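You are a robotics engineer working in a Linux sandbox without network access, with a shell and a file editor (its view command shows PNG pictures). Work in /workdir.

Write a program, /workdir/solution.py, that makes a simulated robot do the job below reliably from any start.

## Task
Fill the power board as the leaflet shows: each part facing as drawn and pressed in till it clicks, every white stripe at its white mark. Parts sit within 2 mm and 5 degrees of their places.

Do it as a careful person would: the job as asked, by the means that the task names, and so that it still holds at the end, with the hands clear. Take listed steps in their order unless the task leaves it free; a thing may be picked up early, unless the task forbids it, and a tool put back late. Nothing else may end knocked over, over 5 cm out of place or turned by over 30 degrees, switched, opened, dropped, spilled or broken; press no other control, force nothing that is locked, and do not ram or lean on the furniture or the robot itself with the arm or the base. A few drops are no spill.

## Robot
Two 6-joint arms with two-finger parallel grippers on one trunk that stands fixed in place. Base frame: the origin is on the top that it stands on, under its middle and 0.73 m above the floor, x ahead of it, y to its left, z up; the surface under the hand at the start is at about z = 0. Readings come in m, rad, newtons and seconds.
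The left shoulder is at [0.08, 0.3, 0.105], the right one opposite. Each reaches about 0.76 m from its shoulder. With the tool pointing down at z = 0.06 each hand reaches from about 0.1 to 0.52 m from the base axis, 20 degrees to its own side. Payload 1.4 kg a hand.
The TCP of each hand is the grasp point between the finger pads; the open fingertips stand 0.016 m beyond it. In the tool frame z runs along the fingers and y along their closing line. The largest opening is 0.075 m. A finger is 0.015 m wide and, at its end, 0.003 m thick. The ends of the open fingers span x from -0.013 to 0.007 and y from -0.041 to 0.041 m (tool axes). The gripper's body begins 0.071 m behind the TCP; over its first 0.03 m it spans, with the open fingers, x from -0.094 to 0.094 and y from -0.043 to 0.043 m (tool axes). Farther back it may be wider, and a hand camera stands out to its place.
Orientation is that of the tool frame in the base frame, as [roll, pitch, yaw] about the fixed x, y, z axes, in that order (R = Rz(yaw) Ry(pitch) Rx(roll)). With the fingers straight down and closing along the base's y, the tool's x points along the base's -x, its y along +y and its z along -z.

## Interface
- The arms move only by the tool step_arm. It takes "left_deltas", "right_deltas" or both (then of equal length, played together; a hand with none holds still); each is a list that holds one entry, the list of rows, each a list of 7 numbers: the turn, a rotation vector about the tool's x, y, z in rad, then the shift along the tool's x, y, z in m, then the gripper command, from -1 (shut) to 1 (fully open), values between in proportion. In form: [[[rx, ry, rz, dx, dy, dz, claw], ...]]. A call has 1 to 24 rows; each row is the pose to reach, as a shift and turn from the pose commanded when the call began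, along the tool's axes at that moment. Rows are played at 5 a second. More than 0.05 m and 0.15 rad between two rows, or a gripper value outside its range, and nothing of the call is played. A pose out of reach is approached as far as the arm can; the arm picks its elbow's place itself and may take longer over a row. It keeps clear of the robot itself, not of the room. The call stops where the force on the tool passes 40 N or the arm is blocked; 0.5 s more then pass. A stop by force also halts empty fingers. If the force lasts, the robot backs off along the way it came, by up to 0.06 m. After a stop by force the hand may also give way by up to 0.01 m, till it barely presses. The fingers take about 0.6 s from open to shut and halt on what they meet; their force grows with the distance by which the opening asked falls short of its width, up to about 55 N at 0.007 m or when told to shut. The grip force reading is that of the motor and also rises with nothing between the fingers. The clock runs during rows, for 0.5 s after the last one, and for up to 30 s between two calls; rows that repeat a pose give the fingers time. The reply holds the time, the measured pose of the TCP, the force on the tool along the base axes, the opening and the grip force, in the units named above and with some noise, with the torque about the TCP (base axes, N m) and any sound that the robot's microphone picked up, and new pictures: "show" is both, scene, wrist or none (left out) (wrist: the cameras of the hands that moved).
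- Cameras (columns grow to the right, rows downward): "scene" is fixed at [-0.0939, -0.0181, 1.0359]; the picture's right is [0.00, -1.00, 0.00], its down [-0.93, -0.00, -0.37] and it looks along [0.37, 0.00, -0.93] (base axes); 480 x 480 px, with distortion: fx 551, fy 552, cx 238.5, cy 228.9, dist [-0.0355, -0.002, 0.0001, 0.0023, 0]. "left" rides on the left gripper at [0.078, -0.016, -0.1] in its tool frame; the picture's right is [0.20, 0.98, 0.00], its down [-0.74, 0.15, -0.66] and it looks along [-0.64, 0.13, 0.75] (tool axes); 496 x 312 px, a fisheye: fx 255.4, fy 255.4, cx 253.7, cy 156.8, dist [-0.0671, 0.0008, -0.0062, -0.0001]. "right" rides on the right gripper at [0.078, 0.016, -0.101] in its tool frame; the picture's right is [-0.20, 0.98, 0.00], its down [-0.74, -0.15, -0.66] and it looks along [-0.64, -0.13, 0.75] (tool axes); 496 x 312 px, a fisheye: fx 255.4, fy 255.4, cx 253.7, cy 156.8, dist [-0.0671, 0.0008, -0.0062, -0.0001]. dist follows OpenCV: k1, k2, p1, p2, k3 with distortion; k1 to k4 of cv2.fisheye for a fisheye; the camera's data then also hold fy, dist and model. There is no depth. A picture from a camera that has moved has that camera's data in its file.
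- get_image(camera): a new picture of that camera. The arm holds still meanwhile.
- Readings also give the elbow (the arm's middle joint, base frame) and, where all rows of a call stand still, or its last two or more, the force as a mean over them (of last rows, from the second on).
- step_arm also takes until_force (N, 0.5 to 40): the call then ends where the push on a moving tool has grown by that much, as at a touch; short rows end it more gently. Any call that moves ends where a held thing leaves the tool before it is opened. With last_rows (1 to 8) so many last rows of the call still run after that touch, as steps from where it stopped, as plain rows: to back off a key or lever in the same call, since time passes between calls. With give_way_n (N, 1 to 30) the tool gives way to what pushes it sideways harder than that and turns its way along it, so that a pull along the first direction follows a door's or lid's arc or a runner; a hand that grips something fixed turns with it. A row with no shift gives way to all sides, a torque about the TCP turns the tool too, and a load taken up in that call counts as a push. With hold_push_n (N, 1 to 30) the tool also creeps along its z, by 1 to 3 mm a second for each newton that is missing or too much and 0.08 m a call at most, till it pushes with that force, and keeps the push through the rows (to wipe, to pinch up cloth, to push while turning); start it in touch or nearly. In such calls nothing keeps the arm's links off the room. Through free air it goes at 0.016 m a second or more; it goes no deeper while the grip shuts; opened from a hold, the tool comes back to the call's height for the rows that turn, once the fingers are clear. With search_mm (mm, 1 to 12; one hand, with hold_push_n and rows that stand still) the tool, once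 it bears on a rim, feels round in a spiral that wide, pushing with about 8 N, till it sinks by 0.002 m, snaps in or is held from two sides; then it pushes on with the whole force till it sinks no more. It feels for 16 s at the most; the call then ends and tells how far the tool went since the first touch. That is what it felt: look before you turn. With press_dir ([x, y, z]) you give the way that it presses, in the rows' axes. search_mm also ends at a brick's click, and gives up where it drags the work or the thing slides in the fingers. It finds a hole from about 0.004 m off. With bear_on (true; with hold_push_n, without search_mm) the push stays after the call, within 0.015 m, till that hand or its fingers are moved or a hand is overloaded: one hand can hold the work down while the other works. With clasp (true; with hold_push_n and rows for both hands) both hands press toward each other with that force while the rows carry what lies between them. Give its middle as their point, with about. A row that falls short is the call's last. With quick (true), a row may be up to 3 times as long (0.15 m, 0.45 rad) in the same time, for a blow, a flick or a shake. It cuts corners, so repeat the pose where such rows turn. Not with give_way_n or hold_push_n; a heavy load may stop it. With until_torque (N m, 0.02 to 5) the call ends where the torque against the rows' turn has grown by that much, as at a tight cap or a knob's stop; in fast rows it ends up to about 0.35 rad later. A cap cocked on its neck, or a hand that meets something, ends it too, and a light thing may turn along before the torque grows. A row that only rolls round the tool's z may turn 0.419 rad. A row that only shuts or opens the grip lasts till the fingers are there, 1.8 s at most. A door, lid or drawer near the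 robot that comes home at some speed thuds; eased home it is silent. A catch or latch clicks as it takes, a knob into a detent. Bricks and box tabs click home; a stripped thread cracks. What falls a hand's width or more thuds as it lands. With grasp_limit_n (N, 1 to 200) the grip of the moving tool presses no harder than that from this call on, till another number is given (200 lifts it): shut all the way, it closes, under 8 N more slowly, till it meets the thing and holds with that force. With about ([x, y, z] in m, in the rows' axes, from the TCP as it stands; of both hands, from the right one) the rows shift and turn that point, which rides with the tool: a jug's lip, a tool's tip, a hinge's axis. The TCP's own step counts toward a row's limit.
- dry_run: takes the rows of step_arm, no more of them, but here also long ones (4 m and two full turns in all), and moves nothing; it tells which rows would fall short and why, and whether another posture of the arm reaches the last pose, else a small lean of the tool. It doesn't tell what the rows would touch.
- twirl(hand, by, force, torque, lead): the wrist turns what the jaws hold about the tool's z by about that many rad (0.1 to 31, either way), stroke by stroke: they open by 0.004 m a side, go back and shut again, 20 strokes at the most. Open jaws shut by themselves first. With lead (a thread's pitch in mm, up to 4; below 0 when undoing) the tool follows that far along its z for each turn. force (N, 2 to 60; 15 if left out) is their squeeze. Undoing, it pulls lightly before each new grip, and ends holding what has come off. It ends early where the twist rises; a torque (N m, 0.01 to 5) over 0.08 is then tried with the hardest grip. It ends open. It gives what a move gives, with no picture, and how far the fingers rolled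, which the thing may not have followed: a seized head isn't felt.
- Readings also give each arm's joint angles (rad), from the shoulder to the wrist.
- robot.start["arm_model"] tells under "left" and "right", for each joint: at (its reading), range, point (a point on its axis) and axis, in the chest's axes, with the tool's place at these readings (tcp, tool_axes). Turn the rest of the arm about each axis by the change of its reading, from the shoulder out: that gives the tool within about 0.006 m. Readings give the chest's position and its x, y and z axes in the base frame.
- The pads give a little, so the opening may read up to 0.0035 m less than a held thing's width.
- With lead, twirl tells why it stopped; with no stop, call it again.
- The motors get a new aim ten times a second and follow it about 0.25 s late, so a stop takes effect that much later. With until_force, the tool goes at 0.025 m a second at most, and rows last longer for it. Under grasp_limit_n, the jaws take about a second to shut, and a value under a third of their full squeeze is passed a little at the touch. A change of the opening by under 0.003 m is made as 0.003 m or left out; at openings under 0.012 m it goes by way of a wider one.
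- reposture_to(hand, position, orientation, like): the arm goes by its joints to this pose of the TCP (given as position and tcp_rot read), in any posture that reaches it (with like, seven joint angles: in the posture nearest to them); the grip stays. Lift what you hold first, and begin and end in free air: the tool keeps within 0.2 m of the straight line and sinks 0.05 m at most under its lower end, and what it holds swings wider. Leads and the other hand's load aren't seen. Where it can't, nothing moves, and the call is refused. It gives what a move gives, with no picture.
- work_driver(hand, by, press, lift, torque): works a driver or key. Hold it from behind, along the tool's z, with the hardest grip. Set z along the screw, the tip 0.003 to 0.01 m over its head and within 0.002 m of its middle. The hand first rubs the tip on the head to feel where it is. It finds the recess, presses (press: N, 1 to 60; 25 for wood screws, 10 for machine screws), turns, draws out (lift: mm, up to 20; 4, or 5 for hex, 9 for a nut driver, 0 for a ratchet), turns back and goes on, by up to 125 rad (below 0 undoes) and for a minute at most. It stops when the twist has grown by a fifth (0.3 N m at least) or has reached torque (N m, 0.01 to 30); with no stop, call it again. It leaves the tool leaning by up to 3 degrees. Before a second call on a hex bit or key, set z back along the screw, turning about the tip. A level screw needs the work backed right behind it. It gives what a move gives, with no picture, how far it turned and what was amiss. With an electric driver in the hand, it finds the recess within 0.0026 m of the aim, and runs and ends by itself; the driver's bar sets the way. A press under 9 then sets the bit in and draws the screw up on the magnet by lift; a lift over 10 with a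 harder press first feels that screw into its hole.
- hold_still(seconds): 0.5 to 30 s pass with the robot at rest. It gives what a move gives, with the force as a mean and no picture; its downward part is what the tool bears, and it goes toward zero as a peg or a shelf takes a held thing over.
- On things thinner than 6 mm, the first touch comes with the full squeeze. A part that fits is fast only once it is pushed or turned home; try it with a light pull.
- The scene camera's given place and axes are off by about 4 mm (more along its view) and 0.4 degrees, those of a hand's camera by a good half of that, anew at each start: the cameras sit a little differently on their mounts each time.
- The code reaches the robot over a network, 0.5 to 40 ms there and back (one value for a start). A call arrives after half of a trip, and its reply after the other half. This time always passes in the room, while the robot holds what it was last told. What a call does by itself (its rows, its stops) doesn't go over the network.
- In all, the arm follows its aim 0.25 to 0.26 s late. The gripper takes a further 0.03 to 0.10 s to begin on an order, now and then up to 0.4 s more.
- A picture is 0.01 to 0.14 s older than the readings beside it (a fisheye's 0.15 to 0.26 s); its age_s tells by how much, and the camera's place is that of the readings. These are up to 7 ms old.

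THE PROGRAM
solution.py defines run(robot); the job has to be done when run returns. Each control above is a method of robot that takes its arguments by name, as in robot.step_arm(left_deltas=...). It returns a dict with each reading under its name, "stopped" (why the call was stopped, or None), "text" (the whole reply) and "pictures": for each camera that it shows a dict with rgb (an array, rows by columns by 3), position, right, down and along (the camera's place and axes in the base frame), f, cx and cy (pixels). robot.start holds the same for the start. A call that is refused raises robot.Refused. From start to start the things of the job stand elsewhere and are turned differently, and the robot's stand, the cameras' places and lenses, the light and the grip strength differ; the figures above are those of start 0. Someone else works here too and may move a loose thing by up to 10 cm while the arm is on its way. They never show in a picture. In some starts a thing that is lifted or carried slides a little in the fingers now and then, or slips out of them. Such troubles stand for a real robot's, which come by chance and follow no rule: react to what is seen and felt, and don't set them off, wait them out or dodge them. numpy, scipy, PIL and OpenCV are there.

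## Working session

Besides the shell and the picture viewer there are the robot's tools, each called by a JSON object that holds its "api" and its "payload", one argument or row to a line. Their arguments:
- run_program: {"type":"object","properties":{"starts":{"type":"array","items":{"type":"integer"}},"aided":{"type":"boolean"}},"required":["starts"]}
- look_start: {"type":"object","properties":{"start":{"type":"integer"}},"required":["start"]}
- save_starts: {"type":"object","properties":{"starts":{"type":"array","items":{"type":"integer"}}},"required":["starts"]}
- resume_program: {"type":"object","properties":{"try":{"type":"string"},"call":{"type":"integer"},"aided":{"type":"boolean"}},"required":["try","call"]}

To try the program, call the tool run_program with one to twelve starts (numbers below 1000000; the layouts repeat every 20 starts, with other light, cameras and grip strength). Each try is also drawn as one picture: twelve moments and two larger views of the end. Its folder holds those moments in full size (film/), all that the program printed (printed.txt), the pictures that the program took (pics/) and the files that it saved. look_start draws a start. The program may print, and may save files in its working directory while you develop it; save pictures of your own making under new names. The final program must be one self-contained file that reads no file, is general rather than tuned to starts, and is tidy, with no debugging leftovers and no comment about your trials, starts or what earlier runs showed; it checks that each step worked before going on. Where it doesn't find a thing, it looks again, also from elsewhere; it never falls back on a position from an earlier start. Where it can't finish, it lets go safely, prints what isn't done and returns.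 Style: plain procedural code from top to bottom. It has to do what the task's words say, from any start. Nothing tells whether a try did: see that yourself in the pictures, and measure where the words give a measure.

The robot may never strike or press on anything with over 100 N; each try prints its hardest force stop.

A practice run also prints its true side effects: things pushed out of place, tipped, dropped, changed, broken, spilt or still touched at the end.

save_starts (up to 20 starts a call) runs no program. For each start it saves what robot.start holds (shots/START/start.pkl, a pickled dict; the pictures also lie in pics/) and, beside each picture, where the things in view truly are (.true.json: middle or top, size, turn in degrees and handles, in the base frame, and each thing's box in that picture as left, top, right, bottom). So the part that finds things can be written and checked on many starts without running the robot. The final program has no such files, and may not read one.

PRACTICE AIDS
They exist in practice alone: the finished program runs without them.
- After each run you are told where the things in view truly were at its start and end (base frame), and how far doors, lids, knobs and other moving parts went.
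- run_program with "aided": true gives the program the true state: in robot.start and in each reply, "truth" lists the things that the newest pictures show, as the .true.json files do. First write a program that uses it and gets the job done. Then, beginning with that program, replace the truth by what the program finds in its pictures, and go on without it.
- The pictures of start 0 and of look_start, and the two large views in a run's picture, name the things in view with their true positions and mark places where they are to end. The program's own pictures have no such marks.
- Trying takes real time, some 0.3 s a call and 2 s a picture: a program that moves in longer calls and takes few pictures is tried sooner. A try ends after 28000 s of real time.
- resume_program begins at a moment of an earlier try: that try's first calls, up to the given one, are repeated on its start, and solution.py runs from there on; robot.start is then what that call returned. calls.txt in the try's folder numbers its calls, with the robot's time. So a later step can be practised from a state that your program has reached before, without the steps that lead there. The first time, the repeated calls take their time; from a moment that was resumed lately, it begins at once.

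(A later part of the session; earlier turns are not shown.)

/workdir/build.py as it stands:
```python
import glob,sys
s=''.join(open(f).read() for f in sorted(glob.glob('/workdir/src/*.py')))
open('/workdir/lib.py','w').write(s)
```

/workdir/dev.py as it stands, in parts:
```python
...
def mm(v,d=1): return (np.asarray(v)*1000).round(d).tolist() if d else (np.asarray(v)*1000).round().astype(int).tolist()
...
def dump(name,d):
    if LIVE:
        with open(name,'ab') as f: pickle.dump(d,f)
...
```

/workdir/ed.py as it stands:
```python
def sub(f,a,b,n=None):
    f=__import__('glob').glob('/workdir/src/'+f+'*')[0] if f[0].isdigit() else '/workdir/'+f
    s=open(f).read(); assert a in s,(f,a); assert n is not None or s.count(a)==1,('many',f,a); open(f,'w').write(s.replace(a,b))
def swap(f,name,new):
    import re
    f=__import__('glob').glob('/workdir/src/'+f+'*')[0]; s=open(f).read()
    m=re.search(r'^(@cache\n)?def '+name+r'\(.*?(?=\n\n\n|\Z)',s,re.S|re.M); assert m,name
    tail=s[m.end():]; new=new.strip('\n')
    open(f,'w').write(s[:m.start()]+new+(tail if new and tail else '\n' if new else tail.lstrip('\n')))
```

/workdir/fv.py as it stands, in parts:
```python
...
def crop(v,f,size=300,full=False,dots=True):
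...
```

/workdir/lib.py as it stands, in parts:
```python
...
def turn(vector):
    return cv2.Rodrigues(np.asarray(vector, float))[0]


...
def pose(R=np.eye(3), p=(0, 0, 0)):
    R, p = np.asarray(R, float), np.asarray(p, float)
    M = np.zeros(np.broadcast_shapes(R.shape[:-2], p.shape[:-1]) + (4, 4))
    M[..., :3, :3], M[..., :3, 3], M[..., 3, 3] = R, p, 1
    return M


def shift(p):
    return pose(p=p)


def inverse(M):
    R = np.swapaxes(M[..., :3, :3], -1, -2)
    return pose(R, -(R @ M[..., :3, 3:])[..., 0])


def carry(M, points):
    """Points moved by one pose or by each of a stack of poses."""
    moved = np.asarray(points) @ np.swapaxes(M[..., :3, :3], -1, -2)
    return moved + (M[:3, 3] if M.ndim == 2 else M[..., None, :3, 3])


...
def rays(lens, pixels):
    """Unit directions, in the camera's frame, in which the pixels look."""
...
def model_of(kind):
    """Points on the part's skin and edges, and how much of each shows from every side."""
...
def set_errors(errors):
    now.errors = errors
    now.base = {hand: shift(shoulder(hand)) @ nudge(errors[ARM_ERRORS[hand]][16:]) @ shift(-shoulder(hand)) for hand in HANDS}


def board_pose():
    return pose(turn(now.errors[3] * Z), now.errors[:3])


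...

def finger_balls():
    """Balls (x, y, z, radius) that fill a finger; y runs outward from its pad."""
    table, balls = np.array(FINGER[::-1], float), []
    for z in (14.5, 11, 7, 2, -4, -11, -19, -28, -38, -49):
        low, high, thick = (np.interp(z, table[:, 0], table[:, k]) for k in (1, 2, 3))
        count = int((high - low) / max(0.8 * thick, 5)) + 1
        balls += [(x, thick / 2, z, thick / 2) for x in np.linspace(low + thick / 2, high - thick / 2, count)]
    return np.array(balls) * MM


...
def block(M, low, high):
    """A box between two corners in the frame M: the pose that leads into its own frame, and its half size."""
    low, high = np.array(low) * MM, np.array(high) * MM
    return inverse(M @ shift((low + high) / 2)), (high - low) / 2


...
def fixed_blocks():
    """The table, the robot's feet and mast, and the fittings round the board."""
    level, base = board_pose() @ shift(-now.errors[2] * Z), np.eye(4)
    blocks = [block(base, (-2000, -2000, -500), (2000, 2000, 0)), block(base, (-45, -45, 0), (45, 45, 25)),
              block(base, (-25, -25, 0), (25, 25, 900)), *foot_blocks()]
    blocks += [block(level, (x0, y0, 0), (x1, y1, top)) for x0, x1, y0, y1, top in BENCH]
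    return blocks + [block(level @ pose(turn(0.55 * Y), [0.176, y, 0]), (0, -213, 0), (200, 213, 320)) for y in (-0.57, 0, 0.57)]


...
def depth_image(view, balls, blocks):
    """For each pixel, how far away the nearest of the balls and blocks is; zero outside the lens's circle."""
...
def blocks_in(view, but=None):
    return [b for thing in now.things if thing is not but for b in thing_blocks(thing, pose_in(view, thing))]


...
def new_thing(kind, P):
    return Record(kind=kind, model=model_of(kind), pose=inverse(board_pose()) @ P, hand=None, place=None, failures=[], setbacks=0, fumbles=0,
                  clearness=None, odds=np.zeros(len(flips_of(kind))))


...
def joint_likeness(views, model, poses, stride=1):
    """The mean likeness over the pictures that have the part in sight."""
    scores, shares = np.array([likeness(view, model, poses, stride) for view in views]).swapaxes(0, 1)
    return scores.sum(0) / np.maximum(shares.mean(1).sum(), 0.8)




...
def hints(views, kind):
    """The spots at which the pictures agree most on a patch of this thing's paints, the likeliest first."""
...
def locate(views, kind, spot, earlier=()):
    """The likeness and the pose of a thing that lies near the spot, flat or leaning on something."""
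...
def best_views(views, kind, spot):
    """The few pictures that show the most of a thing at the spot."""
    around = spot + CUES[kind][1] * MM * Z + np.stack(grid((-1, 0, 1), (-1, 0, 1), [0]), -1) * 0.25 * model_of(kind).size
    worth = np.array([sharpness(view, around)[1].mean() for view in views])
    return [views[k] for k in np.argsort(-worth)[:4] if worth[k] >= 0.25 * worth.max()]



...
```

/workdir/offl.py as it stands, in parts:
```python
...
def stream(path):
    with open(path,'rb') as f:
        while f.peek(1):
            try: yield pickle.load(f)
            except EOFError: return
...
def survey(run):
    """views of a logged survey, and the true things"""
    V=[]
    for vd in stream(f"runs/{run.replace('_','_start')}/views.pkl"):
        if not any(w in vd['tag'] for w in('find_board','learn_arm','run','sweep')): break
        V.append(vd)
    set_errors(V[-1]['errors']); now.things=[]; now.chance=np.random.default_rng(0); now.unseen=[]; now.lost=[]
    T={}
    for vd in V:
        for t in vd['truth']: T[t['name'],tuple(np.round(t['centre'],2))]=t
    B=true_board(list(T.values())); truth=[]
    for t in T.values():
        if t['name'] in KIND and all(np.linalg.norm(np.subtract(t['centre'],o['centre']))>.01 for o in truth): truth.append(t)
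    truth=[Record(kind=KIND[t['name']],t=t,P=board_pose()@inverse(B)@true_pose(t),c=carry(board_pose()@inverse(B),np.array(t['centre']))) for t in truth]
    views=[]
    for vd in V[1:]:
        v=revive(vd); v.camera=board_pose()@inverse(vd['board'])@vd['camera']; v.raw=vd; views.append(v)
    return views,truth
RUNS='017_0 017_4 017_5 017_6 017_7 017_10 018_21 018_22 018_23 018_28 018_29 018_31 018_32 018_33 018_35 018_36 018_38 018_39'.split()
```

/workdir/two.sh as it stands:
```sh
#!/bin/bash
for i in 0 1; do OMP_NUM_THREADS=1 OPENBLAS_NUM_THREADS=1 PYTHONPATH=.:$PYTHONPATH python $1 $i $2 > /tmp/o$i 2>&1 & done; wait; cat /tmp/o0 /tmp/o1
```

View /workdir/v/a.png

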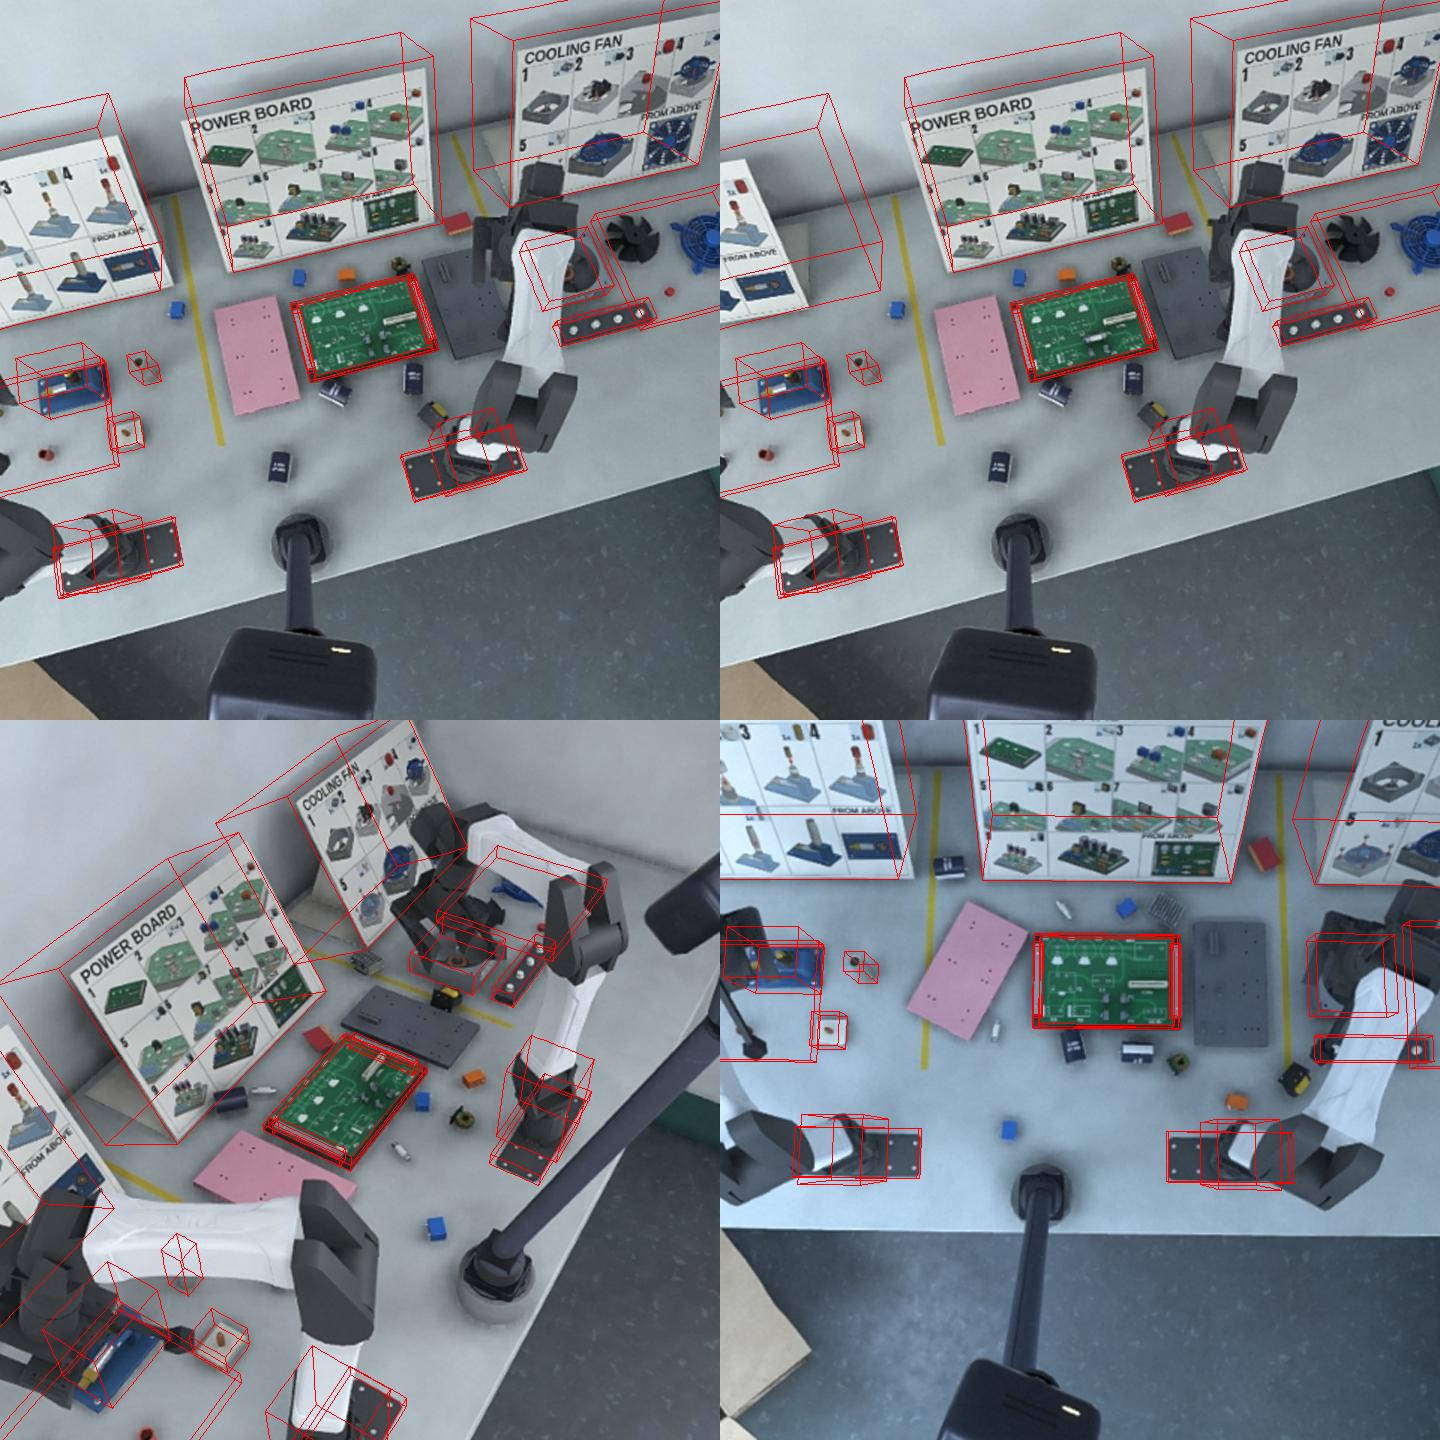

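```bash
cd /workdir && cat > /tmp/lf.py <<'EOF'
from offl import *
for run,pts,tops in (('020_start16',[(174,287),(234,271),(441,222),(513,204)],[(120,137),(181,122),(425,68),(515,41)]),('020_start12',[(194,158),(263,161),(512,162),(598,164)],[]),('020_start1',[(113,1187-720),(178,1143-720),(325,991-720),(366,948-720)],[(0,1052-720),(60,969-720),(240,833-720),(290,798-720)])):
    vd=[vd for vd in stream(f'runs/{run}/views.pkl') if vd['hand']=='scene'][1]; set_errors(vd['errors']); C=inverse(board_pose()@shift(-.021*Z))@vd['camera']
    L=rays(vd['lens'],np.array(pts)/1.5)@C[:3,:3].T; print(run,mm(C[:3,3]-L*(C[2,3]/L[:,2:]),0))
    if tops:
        n=turn(.55*Y)@X; L=rays(vd['lens'],np.array(tops)/1.5)@C[:3,:3].T; print('  tops',mm(C[:3,3]+L*((np.array([.176,0,0])-C[:3,3])@n/(L@n))[:,None],0))
EOF
PYTHONPATH=.:$PYTHONPATH python /tmp/lf.py; grep -n "^[A-Z]" runs/020_start16/trace.txt | sed -n 8,40p | cut -c1-100
```

```text
020_start16 [[176, 330, 0], [179, 211, 0], [180, -212, 0], [183, -367, 0]]
  tops [[331, 327, 254], [333, 225, 256], [335, -197, 260], [343, -361, 272]]
020_start12 [[179, 330, 0], [175, 211, 0], [178, -215, 0], [177, -364, 0]]
020_start1 [[204, 327, 0], [176, 210, 0], [178, -213, 0], [180, -361, 0]]
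  tops [[322, 356, 237], [342, 211, 271], [342, -215, 271], [340, -362, 268]]
119:LOSE fuse
122:SEARCH (4,[array([ 0.1951,-0.3952, 0.0046])]) 208.3
134:EXAMINE fuse 224.6 [132,-434,5]
145:PICK right fuse 236.0
157:EXAMINE fuse 248.1 [134,-434,4]
162:LOSE fuse
165:SEARCH (4,[array([ 0.1338,-0.4337, 0.0038])]) 256.9
177:EXAMINE fuse 269.8 [175,-363,5]
188:PICK right fuse 280.6
207:INSERT right fuse 298.2
238:FILL 1 fuse
241:EXAMINE fuse 328.0 [259,237,5]
255:LOSE fuse
258:SEARCH (4,[array([0.2585,0.2372,0.0052])]) 355.5
272:EXAMINE fuse 377.6 [598,18,5]
277:LOSE fuse
280:SEARCH (4,[array([0.5981,0.018 ,0.0047])]) 385.7
294:EXAMINE fuse 406.1 [290,-78,19]
303:EXAMINE fuse 415.4 [289,-87,5]
317:LOSE fuse
320:SEARCH (4,[array([ 0.2885,-0.087 , 0.0049])]) 446.8
332:EXAMINE fuse 465.7 [537,17,5]
338:LOSE fuse
341:SEARCH (4,[array([0.5371,0.017 ,0.005 ])]) 478.0
354:EXAMINE fuse 499.3 [646,39,4]
359:LOSE fuse
362:SEARCH (4,[array([0.6459,0.0385,0.0045])]) 506.3
376:SEARCH (12,) 529.6
411:EXAMINE fuse 597.4 [189,-406,6]
420:PICK right fuse 608.8
439:INSERT right fuse 623.9
470:FILL 6 transformer
471:EXAMINE transformer 653.5 [153,-274,21]
```

```bash
cd /workdir && cat > /tmp/e.py <<'EOF'
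from ed import *
sub('25','''    return blocks + [block(level @ pose(turn(0.55 * Y), [0.176, y, 0]), (0, -213, 0), (200, 213, 320)) for y in (-0.57, 0, 0.57)]''',
'''    return blocks + [block(level @ pose(turn(0.55 * Y), [0.176, 0, 0]), (0, y0, 0), (200, y1, 320)) for y0, y1 in LEAFLETS]''')
sub('25','''

def finger_balls():''','''LEAFLETS = [(-800, -352), (-221, 221), (318, 820)]


def finger_balls():''')
EOF
PYTHONPATH=. python /tmp/e.py && python build.py && cat src/15_sight.py; ls runs; cat fv.py | head -50
```

```text
# ---------------------------------------------------------------- finding a part's pose in a picture

def prepare(view):
    """Adds to a view how well each pixel fits each paint, and the way its edges run."""
    log = np.log(cv2.GaussianBlur(view.rgb, (0, 0), 0.5) + 8)
    tone = np.stack([log[..., 0] - log[..., 1], log[..., 2] - log[..., 1], log[..., 1]], -1)
    few = tone[::3, ::3].reshape(-1, 3)
    grey = few[(abs(few[:, :2]).max(1) < 0.22) & (few[:, 2] >= np.percentile(few[:, 2], 55))]
    view.tone = tone - np.float32(np.median(grey, 0) if len(grey) > 50 else [0, 0, 4.9])
    width, counts = np.float32([0.04, 0.04, 0.12]), (80, 80, 40)
    cells = np.ravel_multi_index(tuple(np.moveaxis((view.tone / width + (40, 40, 28)).astype(int), -1, 0)), counts, mode="clip")
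    usual = ndimage.gaussian_filter(np.bincount(cells.ravel(), minlength=np.prod(counts)).reshape(counts) / cells.size / width.prod(), 0.8)
    view.usual, view.fits = np.log(usual + 0.03).astype(np.float32).ravel()[cells], {}
    smooth = cv2.GaussianBlur(log, (0, 0), 0.6)
    gx, gy = cv2.Sobel(smooth, cv2.CV_32F, 1, 0) / 8, cv2.Sobel(smooth, cv2.CV_32F, 0, 1) / 8
    xx, yy, xy = (gx * gx).sum(-1), (gy * gy).sum(-1), (gx * gy).sum(-1)
    view.busy = 4 * cv2.GaussianBlur((xx + yy) / (xx + yy + 0.005), (0, 0), 2)
    view.grain = cv2.GaussianBlur(np.stack([yy - xx, -2 * xy], -1) / (xx + yy + 0.005)[..., None], (0, 0), 0.7)


@cache
def looks_of(paint):
    """The share, mean and spread of each tone that a paint can take: plain, in deep shade, under glare, or mirroring the board."""
    mean, spread = np.reshape(PAINTS[paint], (2, 3))
    light = np.exp(2.2 * (mean[2] + np.r_[mean[0], 0, mean[1]]))
    looks = [(1, mean, spread), (0.15, mean * [1.25, 1.4, 1] - [0, 0, 0.5], spread), (0.1, mean * [0.9, 0.8, 1] - [0, 0, 1], spread)]
    for white in (0.12, 0.35, 0.9, 2):
        red, green, blue = np.log(light + white) / 2.2
        washed = white / (light[1] + white)
        looks.append((0.08, (red - green, blue - green, green), spread * (1 - washed) + np.array([0.07, 0.05, 0.17]) * washed))
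    return looks + [(0.2, (-0.17, -0.05, -0.55), (0.08, 0.04, 0.25))] * (paint == "metal")


def paint_fit(view, paint):
    """The log odds, for each pixel, that it shows this paint."""
    if paint not in view.fits:
        odds = [np.float32(np.log(share / 15.75 / np.prod(spread))) - (view.tone - np.float32(mean)) ** 2 @ (0.5 / np.float32(spread) ** 2)
                for share, mean, spread in looks_of(paint)]
        view.fits[paint] = np.clip(np.max(odds, 0) - view.usual, -2, 3)
    return view.fits[paint]


def in_sight(view, points):
    """The pixels of points in the camera's frame, and whether nothing known stands before them."""
    pixels = project(view.lens, points)
    return pixels, sample(view.depth, pixels, cv2.INTER_NEAREST) > np.sqrt((points * points).sum(-1)) - 0.002


def likeness(view, model, poses, stride=1):
    """How well the picture shows the part at each of the poses, by colours and by edges, and how much of it is in sight."""
    M = (inverse(view.camera) @ poses).astype(np.float32)
    side = ((inverse(M)[:, :3, 3] - model.middle) @ SIGHT_LINES.T).argmax(1)
    used = np.flatnonzero(model.skin_shown[np.unique(side)].any(0))[::stride]
    pixels, seen = in_sight(view, carry(M, model.skin[used].astype(np.float32)))
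    area, colours = model.skin_shown[:, used][side], 0
    for paint in np.unique(model.paint[used]):
        own = model.paint[used] == paint
        colours += (sample(paint_fit(view, list(PAINTS)[paint]), pixels[:, own]) * area[:, own] * seen[:, own]).sum(1)
    colours, share = colours / area.sum(1).mean(), (area * seen).sum(1) / area.sum(1)
    used = np.flatnonzero(model.edge_shown[np.unique(side)].any(0))[::stride]
    pixels, seen = in_sight(view, carry(M, model.edge[used].astype(np.float32)))
    way = unit(project(view.lens, carry(M, (model.edge + model.along * MM)[used].astype(np.float32))) - pixels)
    grain, length = sample(view.grain, pixels), model.edge_shown[:, used][side]
    edges = grain[..., 0] * (way[..., 0] ** 2 - way[..., 1] ** 2) + grain[..., 1] * 2 * way[..., 0] * way[..., 1]
    return colours / 3 + (edges * length * seen).sum(1) / length.sum(1), share


def marking_matches(view, model, P):
    """For each of the part's markings that would show at the pose P: how well it stands out there (0 to 1), and how much that counts."""
    M = inverse(view.camera) @ P
    corners = project(view.lens, carry(M, model.corners)).clip(0, 500)
    pixels = np.stack(np.meshgrid(*[np.arange(low - 2, high + 3) for low, high in zip(corners.min(0), corners.max(0))]), -1)
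    paint, ranges = (values.reshape(pixels.shape[:2]) for values in paints_along(model, M, rays(view.lens, pixels).reshape(-1, 3)))
    seen = ndimage.binary_erosion((paint >= 0) & (sample(view.depth, pixels, cv2.INTER_NEAREST) > ranges - 0.002), iterations=2)
    tone, ground = sample(view.tone, pixels), model.paints[0]
    for mark in set(model.paints) - {ground}:
        mask = ndimage.gaussian_filter((paint == mark) * 1.0, 1.3)
        near = seen & ndimage.binary_dilation(paint == mark, iterations=5) & ~ndimage.binary_dilation((paint != mark) & (paint != ground) & (paint >= 0))
        if near.sum() > 10:
            contrast = np.subtract(*[list(PAINTS.values())[k][:3] for k in (mark, ground)])
            telling = contrast * [1, 1, 0.1]
            wanted, found = (values - values.mean() for values in (mask[near], tone[near] @ telling / (contrast @ telling)))
            size, overlap = wanted @ wanted + 1e-6, max(wanted @ found, 0)
            yield min(overlap / size, 1) * overlap / np.sqrt(size * (found @ found) + 1e-9), size ** 2 / (size ** 2 + 100)


def marking_score(view, model, P):
    """The log odds that the part's markings stand out from its ground colour where the pose P puts them; zero where none would show."""
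    return sum(4.5 * np.tanh((match - 0.5) / 0.3) * weight for match, weight in marking_matches(view, model, P))


def pin_score(view, model, P):
    """The log odds that thin bright lines show where the pose P puts the part's pins."""
    M, scores = inverse(view.camera) @ P, []
    eye = inverse(M)[:3, 3]
    for points in model.pins:
        pixels, seen = in_sight(view, carry(M, points))
        if seen.all() and not hidden(model, points + 0.002 * unit(eye - points), eye).any():
            along = pixels[-1] - pixels[0]
            profile = sample(view.tone, pixels[:, None] + np.arange(-4.5, 4.6, 0.5)[:, None] * unit(along[::-1] * [1, -1]))[..., 2].mean(0)
            ridge = (profile[5:-5] - np.maximum(profile[:-10], profile[10:])).max()
            scores.append(np.clip((ridge - 0.055) / 0.04, -0.5, 1) * min(np.linalg.norm(along) / 2.5, 1))
    return 1.5 * np.mean(scores) if scores else 0


def nudges(v):
    return pose(Rotation.from_rotvec(v[:, :3]).as_matrix(), v[:, 3:])


def best_near(views, model, start, spread, rounds=5, count=120, pull=0.004):
    """The pose round the start (covariance along the part's axes) that the pictures show best, by drawing and narrowing."""
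    trust, mean, scatter = np.linalg.inv(spread), np.zeros(6), spread
    for _ in range(rounds):
        v = mean + now.chance.normal(size=(count, 6)) @ np.linalg.cholesky(scatter).T
        v[0] = mean
        scores = sum(likeness(view, model, start @ nudges(v), 2)[0] for view in views) / len(views) - pull * ((v @ trust) * v).sum(1)
        best = v[np.argsort(-scores)[:count // 10]]
        mean, scatter = best.mean(0), 0.8 * np.cov(best.T) + 0.12 * scatter
    return start @ nudge(mean)


def edge_misses(view, model, M, reach):
    """For the part's edges: how far (pixels) the picture's edges lie from them, how that depends on the pose, and how clear they are."""
    shown = showing_edges(model, inverse(M)[:3, 3])
    points, along = model.edge[shown], model.along[shown]
    pixels, seen = in_sight(view, carry(M, points))
    by_point = pixel_jacobian(view.lens, carry(M, points)) @ M[:3, :3]
    across = unit((by_point @ along[..., None])[..., 0])[:, ::-1] * [1, -1]
    steps = np.arange(-reach - 1, reach + 1.1, 0.5)
    spots = pixels[:, None, None] + steps[:, None, None] * across[:, None, None] + np.array([-1, 0, 1])[:, None] * (across[:, ::-1] * [1, -1])[:, None, None]
    strip = sample(view.rgb, spots, cv2.INTER_CUBIC).mean(2)
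    slope = np.linalg.norm(strip[:, 2:] - strip[:, :-2], axis=-1) / (strip.mean((1, 2))[:, None] + 30)
    tops = (slope[:, 1:-1] >= slope[:, 2:]) & (slope[:, 1:-1] > slope[:, :-2])
    k, n = (tops * np.sqrt(slope[:, 1:-1]) * np.exp(-(steps[2:-2] / reach) ** 2)).argmax(1) + 1, np.arange(len(points))
    miss = steps[k + 1] + 0.5 * np.clip(peak(slope[n, k - 1], slope[n, k], slope[n, k + 1]), -1, 1)
    clear = tops[n, k - 1] * np.clip(slope[n, k] / 0.15 - 0.2, 0, 1) * seen
    return miss, np.einsum("na,nai->ni", across, by_point @ motion_jacobian(points)), clear


def fit_edges(views, model, expected, spread, fitted):
    """Sharpens a fitted pose by the part's edges in the pictures, with a pull toward the expected pose."""
    trust = np.linalg.inv(spread)
    for reach in (3, 3, 2, 2, 1.5):
        miss, J, clear = map(np.concatenate, zip(*[edge_misses(view, model, inverse(view.camera) @ fitted, reach) for view in views]))
        step = np.zeros(6)
        for _ in range(3):
            weight = clear / (1 + ((miss - J @ step) / (0.45 * reach)) ** 2) ** 2 / 0.8 ** 2
            step = np.linalg.solve(J.T * weight @ J + trust, J.T * weight @ miss + trust @ gap(fitted, expected))
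        fitted = fitted @ nudge(step)
    return fitted
002_start1
003_start0
004_start0
004_start10
004_start20
005_start0
006_start0
007_start0
007_start10
007_start13
007_start14
007_start5
007_start8
007_start9
008_start10
009_start0
009_start19
009_start5
009_start8
010_start0
010_start19
010_start5
010_start8
011_start0
011_start5
012_start0
012_start19
012_start5
012_start8
013_start0
013_start1
013_start2
014_start0
014_start19
014_start5
014_start8
015_start1
015_start2
016_start0
016_start22
017_start0
017_start10
017_start4
017_start5
017_start6
017_start7
018_start21
018_start22
018_start23
018_start28
018_start29
018_start31
018_start32
018_start33
018_start35
018_start36
018_start38
018_start39
019_start0
019_start21
019_start26
019_start27
019_start4
019_start48
019_start5
019_start50
020_start1
020_start12
020_start15
020_start16
020_start18
020_start2
020_start3
020_start9
# python fv.py RUN_START [full] i j-k ...  : crops of logged fits;  vN = whole view N
from lib import *
import pickle,sys,show,glob
def loads(path,keep=None):
    out=[]
    with open(path,'rb') as f:
        while f.peek(1):
            d=pickle.load(f); out.append(d if keep is None or len(out) in keep else None)
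            if keep is not None and len(out)>max(keep): break
    return out
def crop(v,f,size=300,full=False,dots=True):
    m=model_of(f['kind']); C=inverse(v['camera'])
    px=project(v['lens'],carry(C@f['P'],m.corners)); c=(px.min(0)+px.max(0))/2; h=max(np.ptp(px,axis=0).max()/2*1.5,30)
    if full: h=110
    k=size/(2*h); M=np.array([[-k,0,k*(c[0]+h)],[0,-k,k*(c[1]+h)]])
    im=cv2.warpAffine(v['rgb'],M,(size,size),flags=cv2.INTER_CUBIC); im=(255*(im/255)**.75).astype(np.uint8)
    sh=showing_edges(m,inverse(C@f['P'])[:3,3])
    for q in project(v['lens'],carry(C@f['P'],m.edge[sh]))@M[:,:2].T+M[:,2]:
        if dots: cv2.circle(im,np.round(q).clip(-9,999).astype(int),1,(255,0,255),-1)
    return im
if __name__=='__main__':
    ims=[]; full=False; dots=True; size=240
    for a in sys.argv[1:]:
        if a=='full': full=True; size=400
        elif a=='big': size=400
        elif a=='bare': dots=not dots
        elif '_' in a: d='runs/'+a.replace('_','_start'); F=loads(d+'/fits.pkl')
        elif a[0]=='v': ims.append(loads(d+'/views.pkl',[int(a[1:])])[-1]['rgb'][::-1,::-1]); size=400
        else:
            I=[i for i in (range(int(a.split('-')[0]),int(a.split('-')[1])+1) if '-' in a else [int(a)]) if i<len(F)]; V=loads(d+'/views.pkl',[F[i]['n'] for i in I])
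            for i in I:
                im=crop(V[F[i]['n']],F[i],size,full,dots); cv2.putText(im,f"{i} {F[i]['tag'][-14:]} {F[i]['score']:.2f}",(2,12),0,.42,(255,255,0)); ims.append(im)
    show.sheet(ims,3 if size>300 else 5,'a')
```

```bash
cd /workdir && sed -i "s/^RUNS=.*/RUNS='017_0 017_4 017_5 017_6 017_7 017_10 018_21 018_22 018_23 018_28 018_29 018_31 018_32 018_33 018_35 018_36 018_38 018_39 019_0 019_21 019_26 019_27 019_4 019_48 019_5 019_50 020_1 020_2 020_3 020_9 020_12 020_15 020_16 020_18'.split()/; s/'find_board','learn_arm','run','sweep'/'find_board','learn_arm','run','sweep','search'/" offl.py && cat > fuses.py <<'EOF'
# two.sh fuses.py : rank and score of true and false fuses in logged surveys
from offl import *
import sys
out=[]
for run in RUNS[int(sys.argv[1])::2]:
    views,truth=survey(run); views=[v for v in views if 'sweep' in v.tag or v.hand=='scene'][-13:]
    now.things=[new_thing(t.kind,t.P) for t in truth if t.kind!='fuse']; F=[t for t in truth if t.kind=='fuse']
    for v in views: v.depth=depth_image(v,v.balls,fixed_blocks()[1:]+blocks_in(v))
    rows=[]
    for rank,spot in enumerate(hints(views,'fuse')[:12]):
        seen=best_views(views,'fuse',spot); s,P=locate(seen,'fuse',spot); c=carry(P,model_of('fuse').middle)
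        d=min([np.linalg.norm(c-t.c) for t in F]+[9]); rows.append(dict(run=run,rank=rank,score=s,P=P,true=d<.012,rel=carry(inverse(board_pose()),c),n=len(seen),
            crops=[__import__('fv').crop(v.raw|dict(camera=v.camera),dict(kind='fuse',P=P),120,dots=False) for v in seen[:2]]))
    tr=[f"{joint_likeness(best_views(views,'fuse',t.c*[1,1,0]),model_of('fuse'),t.P[None])[0]:.2f}" for t in F]
    print(run,len(F),tr,'T',*[f"{r['rank']}:{r['score']:.2f}" for r in rows if r['true']],'F',*[f"{r['rank']}:{r['score']:.2f}{mm(r['rel'][:2],0)}".replace(' ','') for r in rows if not r['true'] and r['score']>.45],flush=True); out+=rows
pickle.dump(out,open(f'/tmp/fu_{sys.argv[1]}.pkl','wb'))
EOF
time ./two.sh fuses.py | cut -c1-220
```

```text
017_0 2 ['0.66', '0.60'] T 0:0.69 1:0.70 F 3:0.60[185,202] 5:0.52[185,338] 7:0.65[-92,436] 10:0.53[177,146]
017_5 2 ['0.51', '0.62'] T 0:0.75 2:0.78 F 1:0.64[-99,432] 7:0.62[185,-371]
017_7 2 ['0.68', '0.66'] T 0:0.78 3:0.72 F 2:0.48[177,-108] 4:0.48[183,203] 5:0.48[182,122] 8:0.50[182,10] 9:0.51[182,-371]
018_21 2 ['0.82', '0.75'] T 1:0.75 3:0.82 F 0:0.62[-79,433] 5:0.47[184,-201] 7:0.47[183,139]
018_23 2 ['0.60', '0.62'] T 0:0.67 2:0.64 F 11:0.52[-89,441]
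018_29 2 ['0.71', '0.67'] T 0:0.67 2:0.73 F 1:0.55[-104,429] 7:0.46[181,-42]
018_32 2 ['0.75', '0.71'] T 1:0.84 2:0.79 F 0:0.63[-92,431] 7:0.49[181,161]
018_35 2 ['0.55', '0.73'] T 1:0.89 5:0.59 F 2:0.50[180,-362] 4:0.46[180,-56] 6:0.47[180,47] 11:0.48[183,339]
018_38 2 ['0.76', '0.70'] T 0:0.71 1:0.80 F 2:0.56[186,-94] 3:0.54[185,-110] 4:0.53[186,-149] 5:0.51[182,60] 7:0.52[183,104] 8:0.47[183,188] 10:0.46[185,147]
019_0 2 ['0.65', '0.59'] T 0:0.64 3:0.66 F 2:0.73[-98,432] 4:0.48[182,-437] 5:0.47[185,339]
019_26 2 ['0.61', '0.57'] T 0:0.57 1:0.64 F 4:0.55[-97,433]
019_4 2 ['0.91', '0.97'] T 0:0.93 1:1.00 F 3:0.51[186,-157] 4:0.59[184,-201]
019_5 2 ['0.61', '0.54'] T 0:0.81 3:0.62 F 4:0.60[-86,433] 10:0.46[184,-202]
020_1 2 ['0.46', '0.72'] T 0:0.78 3:0.55 F 1:0.60[-98,431] 4:0.47[181,-452] 5:0.50[183,-368] 8:0.58[184,-201]
020_3 2 ['0.84', '0.56'] T 0:0.88 3:0.58 F 2:0.52[182,-201] 6:0.45[177,-446] 9:0.55[180,392]
020_12 2 ['0.54', '0.71'] T 3:0.76 4:0.60 F
020_16 2 ['0.60', '0.68'] T 1:0.62 2:0.71 F 0:0.62[-86,432] 3:0.51[182,351] 4:0.47[183,-393] 10:0.49[276,218] 11:0.55[312,219]
017_4 2 ['0.67', '0.65'] T 0:0.77 2:0.71 F 7:0.54[-80,433] 10:0.53[185,-200]
017_6 2 ['0.83', '0.46'] T 0:0.51 2:0.84 F 5:0.47[183,-471] 6:0.46[182,339]
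017_10 2 ['0.64', '0.78'] T 0:0.65 2:0.80 F 6:0.65[-100,431]
018_22 2 ['0.85', '0.84'] T 0:0.85 1:0.86 F 2:0.51[182,-366] 3:0.48[182,214] 4:0.46[179,-435] 7:0.52[186,339]
018_28 2 ['0.71', '0.44'] T 0:0.46 1:0.76 F 2:0.49[181,42] 4:0.57[182,336] 6:0.48[-107,437] 7:0.49[182,189] 11:0.47[184,-201]
018_31 2 ['0.62', '0.51'] T 0:0.69 1:0.67 F 6:0.48[169,206] 7:0.50[185,-369] 8:0.47[-87,432]
018_33 2 ['0.69', '0.64'] T 0:0.71 1:0.72 F 2:0.51[187,-368]
018_36 2 ['0.67', '0.65'] T 0:0.70 1:0.65 F 2:0.62[-97,431] 11:0.59[304,217]
018_39 2 ['0.65', '0.61'] T 0:0.77 1:0.65 F 2:0.51[180,-188]
019_21 2 ['0.82', '0.73'] T 0:0.84 1:0.76 F 3:0.53[182,79] 4:0.49[179,50] 6:0.56[179,-371] 8:0.48[183,-40]
019_27 2 ['0.67', '0.55'] T 0:0.63 2:0.69 F 1:0.52[-88,433]
019_48 2 ['0.86', '0.36'] T 0:0.86 1:0.53 F 2:0.53[-100,432] 8:0.45[180,-71]
019_50 2 ['0.76', '0.77'] T 0:0.83 1:0.79 F 4:0.50[179,-94] 10:0.51[188,339]
020_2 2 ['0.66', '0.43'] T 0:0.72 7:0.50 F 1:0.60[187,338] 4:0.50[175,-184] 8:0.46[175,115]
020_9 2 ['0.56', '0.40'] T 1:0.44 5:0.61 F 0:0.66[-89,431]
020_15 2 ['0.58', '0.63'] T 0:0.82 1:0.56 F 2:0.47[182,-197] 4:0.56[-96,431] 6:0.49[186,338]
020_18 2 ['0.63', '0.64'] T 0:0.67 5:0.68 F 2:0.49[182,340] 3:0.53[179,147] 6:0.48[180,462] 7:0.58[182,19] 10:0.47[184,-201]
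real	1m30.050s
user	2m54.909s
sys	0m1.065s
```

```bash
cd /workdir && cat tr.sh; for r in 3 2 16 12 9 15 18; do echo "== $r"; awk '/^DRAG/{p=1} p&&(/follow\/drag/||/fit#/||/settle /||/^DRAG/){print} /^=> G/{p=0; n=3} n>0&&/^=> E/{print; n=0}' runs/020_start$r/trace.txt | cut -c1-150; done
```

```text
#!/bin/bash
# tr.sh RUN_START 'from-pattern' nth lines [width]
f=/workdir/runs/${1/_/_start}/trace.txt; n=$(grep -n "$2" $f | sed -n "${3}p" | cut -d: -f1)
tail -n +$n $f | head -$4 | sed -E "s/the commanded pose is now the measured one//; s/ +/ /g; s/follow\///; s/hold_look/hl/" | cut -c1-${5:-150}
== 3
DRAG right fuse 200.2
  fit#9 fuse s1.13 t[-0.0,-0.0,-0.1] d[-0.2,-0.0,-0.1]  true[1,0,-2]y11t81
    211.4 follow/settle   r p[268.7,-36.9,32.9] e[0,17,11,-9,9,-13] f[0.2,0.2,1.0] w0.0
  settle [0.2,0.3,-0.1][0.1,-1.4,1.7] -> [-0.2,0.4,0.2][0.3,-0.1,0.1]
    217.9 follow/drag   r p[197.5,-42.3,17.4] e[7,-11,14,14,-12,11] f[3.9,2.4,0.7] w0.0
=> E0.0(61/5) [206,-42,7] [0.]
DRAG right fuse 263.6
  fit#12 fuse s0.69 t[0.0,-0.0,-0.8] d[0.1,-0.8,0.1]  true[0,0,0]y6t27
  settle [0.1,0.4,0.4][-0.3,-0.4,0.5] -> [0.1,0.4,0.4][-0.3,-0.4,0.5]
    278.4 follow/drag   r p[197.3,-40.4,18.4] e[8,-22,8,-2,-9,14] f[2.8,1.1,0.2] w0.0
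=> E0.0(54/1) [200,-39,5] [0.]
== 2
DRAG left fuse 244.6
  fit#12 fuse s0.41 t[-0.1,-0.0,2.4] d[0.8,-2.4,-0.1]  true[-323,-83,-2]y-12t99
  settle [-0.1,-0.1,0.0][-1.1,0.4,0.6] -> [-0.1,-0.1,0.0][-1.1,0.4,0.6]
    261.3 follow/drag   l p[529.1,300.0,14.6] e[-20,35,-10,30,54,-20] f[-4.9,-4.8,2.4] w0.0
=> E0.0(338/89) [541,292,7] [0.]
DRAG left fuse 487.3
  fit#17 fuse s0.96 t[-0.0,0.2,0.4] d[-0.1,-0.2,0.3]  true[0,0,-1]y-12t99
  settle [-0.2,0.0,0.1][-0.3,0.9,1.1] -> [-0.2,0.0,0.1][-0.3,0.9,1.1]
    505.1 follow/drag   l p[140.8,198.3,21.6] e[0,-2,12,4,-2,3] f[2.3,-1.4,0.4] w0.0
=> E0.0(53/11) [146,199,6] [0.]
== 16
DRAG right fuse 182.3
  fit#3 fuse s1.12 t[0.1,0.0,0.3] d[-0.7,-0.5,-0.3]  true[0,0,0]y144t0
  settle [-0.1,0.2,0.2][0.5,0.4,0.9] -> [-0.1,0.2,0.2][0.5,0.4,0.9]
    198.1 follow/drag   r p[195.6,-392.9,18.6] e[6,11,-15,-11,-10,6] f[-3.1,0.8,-0.1] w0.0
=> E0.0(39/0) [195,-395,5] [0.]
== 12
DRAG right terminal block 310.2
  fit#21 termi s0.66 t[176.9,-1.6,1.8] d[-6.9,-0.5,0.6] [0.0,-7.0,-2.9,-7.0] true[2,2,-3]y74t90
  fit#22 trans s1.12 t[0.5,-0.4,-0.5] d[0.9,-0.7,-0.5]  true[-1,2,2]y-41t139
    324.3 follow/settle out of reach ["right hand out of reach,approached as far as the arm can: row 1 (row 1: the arm would meet the robot's body; sh
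  settle [0.1,-0.3,0.3][-1.9,-1.0,7.1] -> [0.2,-0.4,0.4][-1.7,-0.5,6.5]
    325.0 follow/drag out of reach ["right hand out of reach,approached as far as the arm can: row 1 (row 1: the arm would meet the robot's body; shor
=> E1.0(3/11) [140,-338,11] [ 0.  -7.  -4.5 -7. ]
DRAG right terminal block 336.2
  fit#24 termi s0.62 t[2.0,-1.6,1.2] d[3.3,0.3,-0.1] [0.0,-6.78,-4.62,-7.0] true[-3,1,-3]y74t90
  fit#25 trans s1.06 t[0.2,-0.7,0.2] d[0.5,1.2,-0.2]  true[-1,1,2]y-41t139
    347.9 follow/settle   r p[140.8,-342.2,41.5] e[1,7,9,-14,14,2] f[0.2,1.4,1.2] w0.0
    349.0 follow/settle   r p[142.4,-343.1,42.8] e[10,-5,11,-15,9,-5] f[2.0,-1.2,1.2] w0.0
    350.2 follow/settle   r p[142.0,-341.5,41.7] e[10,10,9,-15,-9,-2] f[0.4,-0.9,1.0] w0.0
  settle [-0.0,-0.0,0.1][1.1,-1.4,0.7] -> [0.2,0.0,0.9][0.1,-0.6,-0.1]
    356.4 follow/drag   r p[222.3,-343.5,27.3] e[3,10,-14,-10,-11,-1] f[-3.7,0.8,-0.8] w0.0
=> E0.0(52/13) [223,-339,11] [ 0.  -6.8 -4.6 -7. ]
== 9
DRAG right choke 165.7
  fit#4 choke s0.91 t[7.3,-0.4,1.6] d[-1.1,-1.1,-1.2]  true[0,-2,2]y3t95
  settle [-0.1,0.3,-0.2][0.0,0.5,0.9] -> [-0.1,0.3,-0.2][0.0,0.5,0.9]
    179.7 follow/drag   r p[236.1,-38.8,31.1] e[22,38,-6,-46,-56,19] f[1.3,-6.2,5.7] w0.0
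=> E1.1 [237,-34,9] [ 0.  -4.5]
== 15
DRAG left capacitor 605.9
  fit#56 relay s1.22 t[1.0,-0.6,-0.2] d[0.1,-1.6,-0.9]  true[0,2,2]y10t90
  fit#57 capac s0.96 t[0.5,-0.3,-3.5] d[-0.7,-1.0,-0.2] [-7.0,-7.0] true[1,0,2]y-83t90
    617.2 follow/settle   l p[150.3,325.1,56.7] e[10,6,24,-21,12,10] f[-0.4,1.6,1.3] w0.0
    617.9 follow/settle out of reach ["left hand out of reach,approached as far as the arm can: row 1 (row 1: the arm would meet the robot's body; sho
  settle [-0.0,-0.2,-0.0][-0.5,0.3,3.3] -> [0.2,-0.2,-0.2][-0.1,-0.5,1.8]
    618.7 follow/drag out of reach ["left hand out of reach,approached as far as the arm can: row 1 (row 1: the arm would meet the robot's body; short
=> E1.3 [152,320,18] [ 0. -2. -7. -7.]
DRAG left capacitor 740.2
  fit#64 capac s0.93 t[0.0,1.5,-1.7] d[-0.8,-1.4,-0.5] [-5.08,-7.0] true[0,1,1]y-83t90
    751.7 follow/settle out of reach ["left hand out of reach,approached as far as the arm can: row 1 (row 1: the arm would meet the robot's body; sho
  settle [-1.4,-0.8,0.1][0.3,1.0,6.0] -> [-1.2,-0.7,0.0][0.6,0.1,5.2]
    752.4 follow/drag out of reach ["left hand out of reach,approached as far as the arm can: row 1 (row 1: the arm would meet the robot's body; short
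=> E1.2 [152,320,18] [ 0. -7. -7. -7.]
== 18
DRAG left capacitor 395.3
  fit#41 capac s1.18 t[0.1,-0.6,0.0] d[-1.2,1.2,-0.7] [-0.02,-5.41] true[0,-1,0]y-175t90
    409.8 follow/settle   l p[509.5,178.7,56.6] e[-3,-21,6,-17,-9,-7] f[7.1,-1.1,1.9] w0.0
    410.9 follow/settle   l p[509.8,178.8,55.6] e[-2,-19,1,-13,-9,-8] f[3.8,-1.1,-0.5] w0.0
    412.1 follow/settle   l p[509.8,178.7,55.6] e[-2,-20,1,-19,-12,-8] f[3.1,-0.9,0.3] w0.0
    413.2 follow/settle   l p[509.8,178.3,55.8] e[-3,-19,1,-18,-14,-8] f[3.7,-0.7,-0.5] w0.0
  settle [0.1,0.2,-0.1][0.8,-1.7,1.7] -> [-0.2,-0.2,-0.1][-0.1,-1.4,-0.2]
    417.8 follow/drag   l p[491.1,220.2,35.9] e[-1,-23,12,-17,10,-10] f[5.3,-0.5,0.8] w0.0
=> E0.8(7/5) [512,208,19] [ 0.  -0.1 -0.1 -0.1]
DRAG left capacitor 448.8
  fit#45 capac s1.09 t[-0.5,0.0,117.8] d[0.5,-0.9,-1.0] [-0.02,-7.0] true[0,1,1]y-1t90
    462.1 follow/settle   l p[512.9,206.4,54.1] e[7,-23,4,-10,-12,10] f[7.4,-1.6,1.3] w0.0
  settle [-0.1,-0.1,0.3][-2.0,0.4,2.0] -> [0.0,0.4,0.2][-0.1,0.3,-0.2]
    466.6 follow/drag   l p[493.7,243.2,37.6] e[-5,-14,5,-20,12,-15] f[5.7,-1.2,0.4] w0.0
=> E1.0 [515,228,17] [ 0. -7. -7. -7.]
DRAG left capacitor 480.0
  fit#47 capac s1.04 t[-0.2,-1.2,2.4] d[0.5,-0.8,-0.9] [-7.0,-5.9] true[0,1,1]y-1t90
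    490.4 follow/settle   l p[513.2,234.6,52.6] e[7,25,5,-18,-13,-9] f[1.0,0.0,2.8] w0.0
    491.6 follow/settle   l p[516.0,233.3,53.6] e[7,21,-10,-17,-8,-15] f[-6.0,1.9,-0.6] w0.0
  settle [-0.0,0.2,0.1][-1.1,0.4,2.7] -> [0.0,0.5,-0.1][0.0,-0.4,-1.1]
    498.3 follow/drag   l p[504.4,293.7,52.4] e[-11,9,23,22,16,-1] f[5.3,-2.6,3.2] w0.0
=> E1.1 [503,283,17] [ 0. -7. -7. -7.]
```

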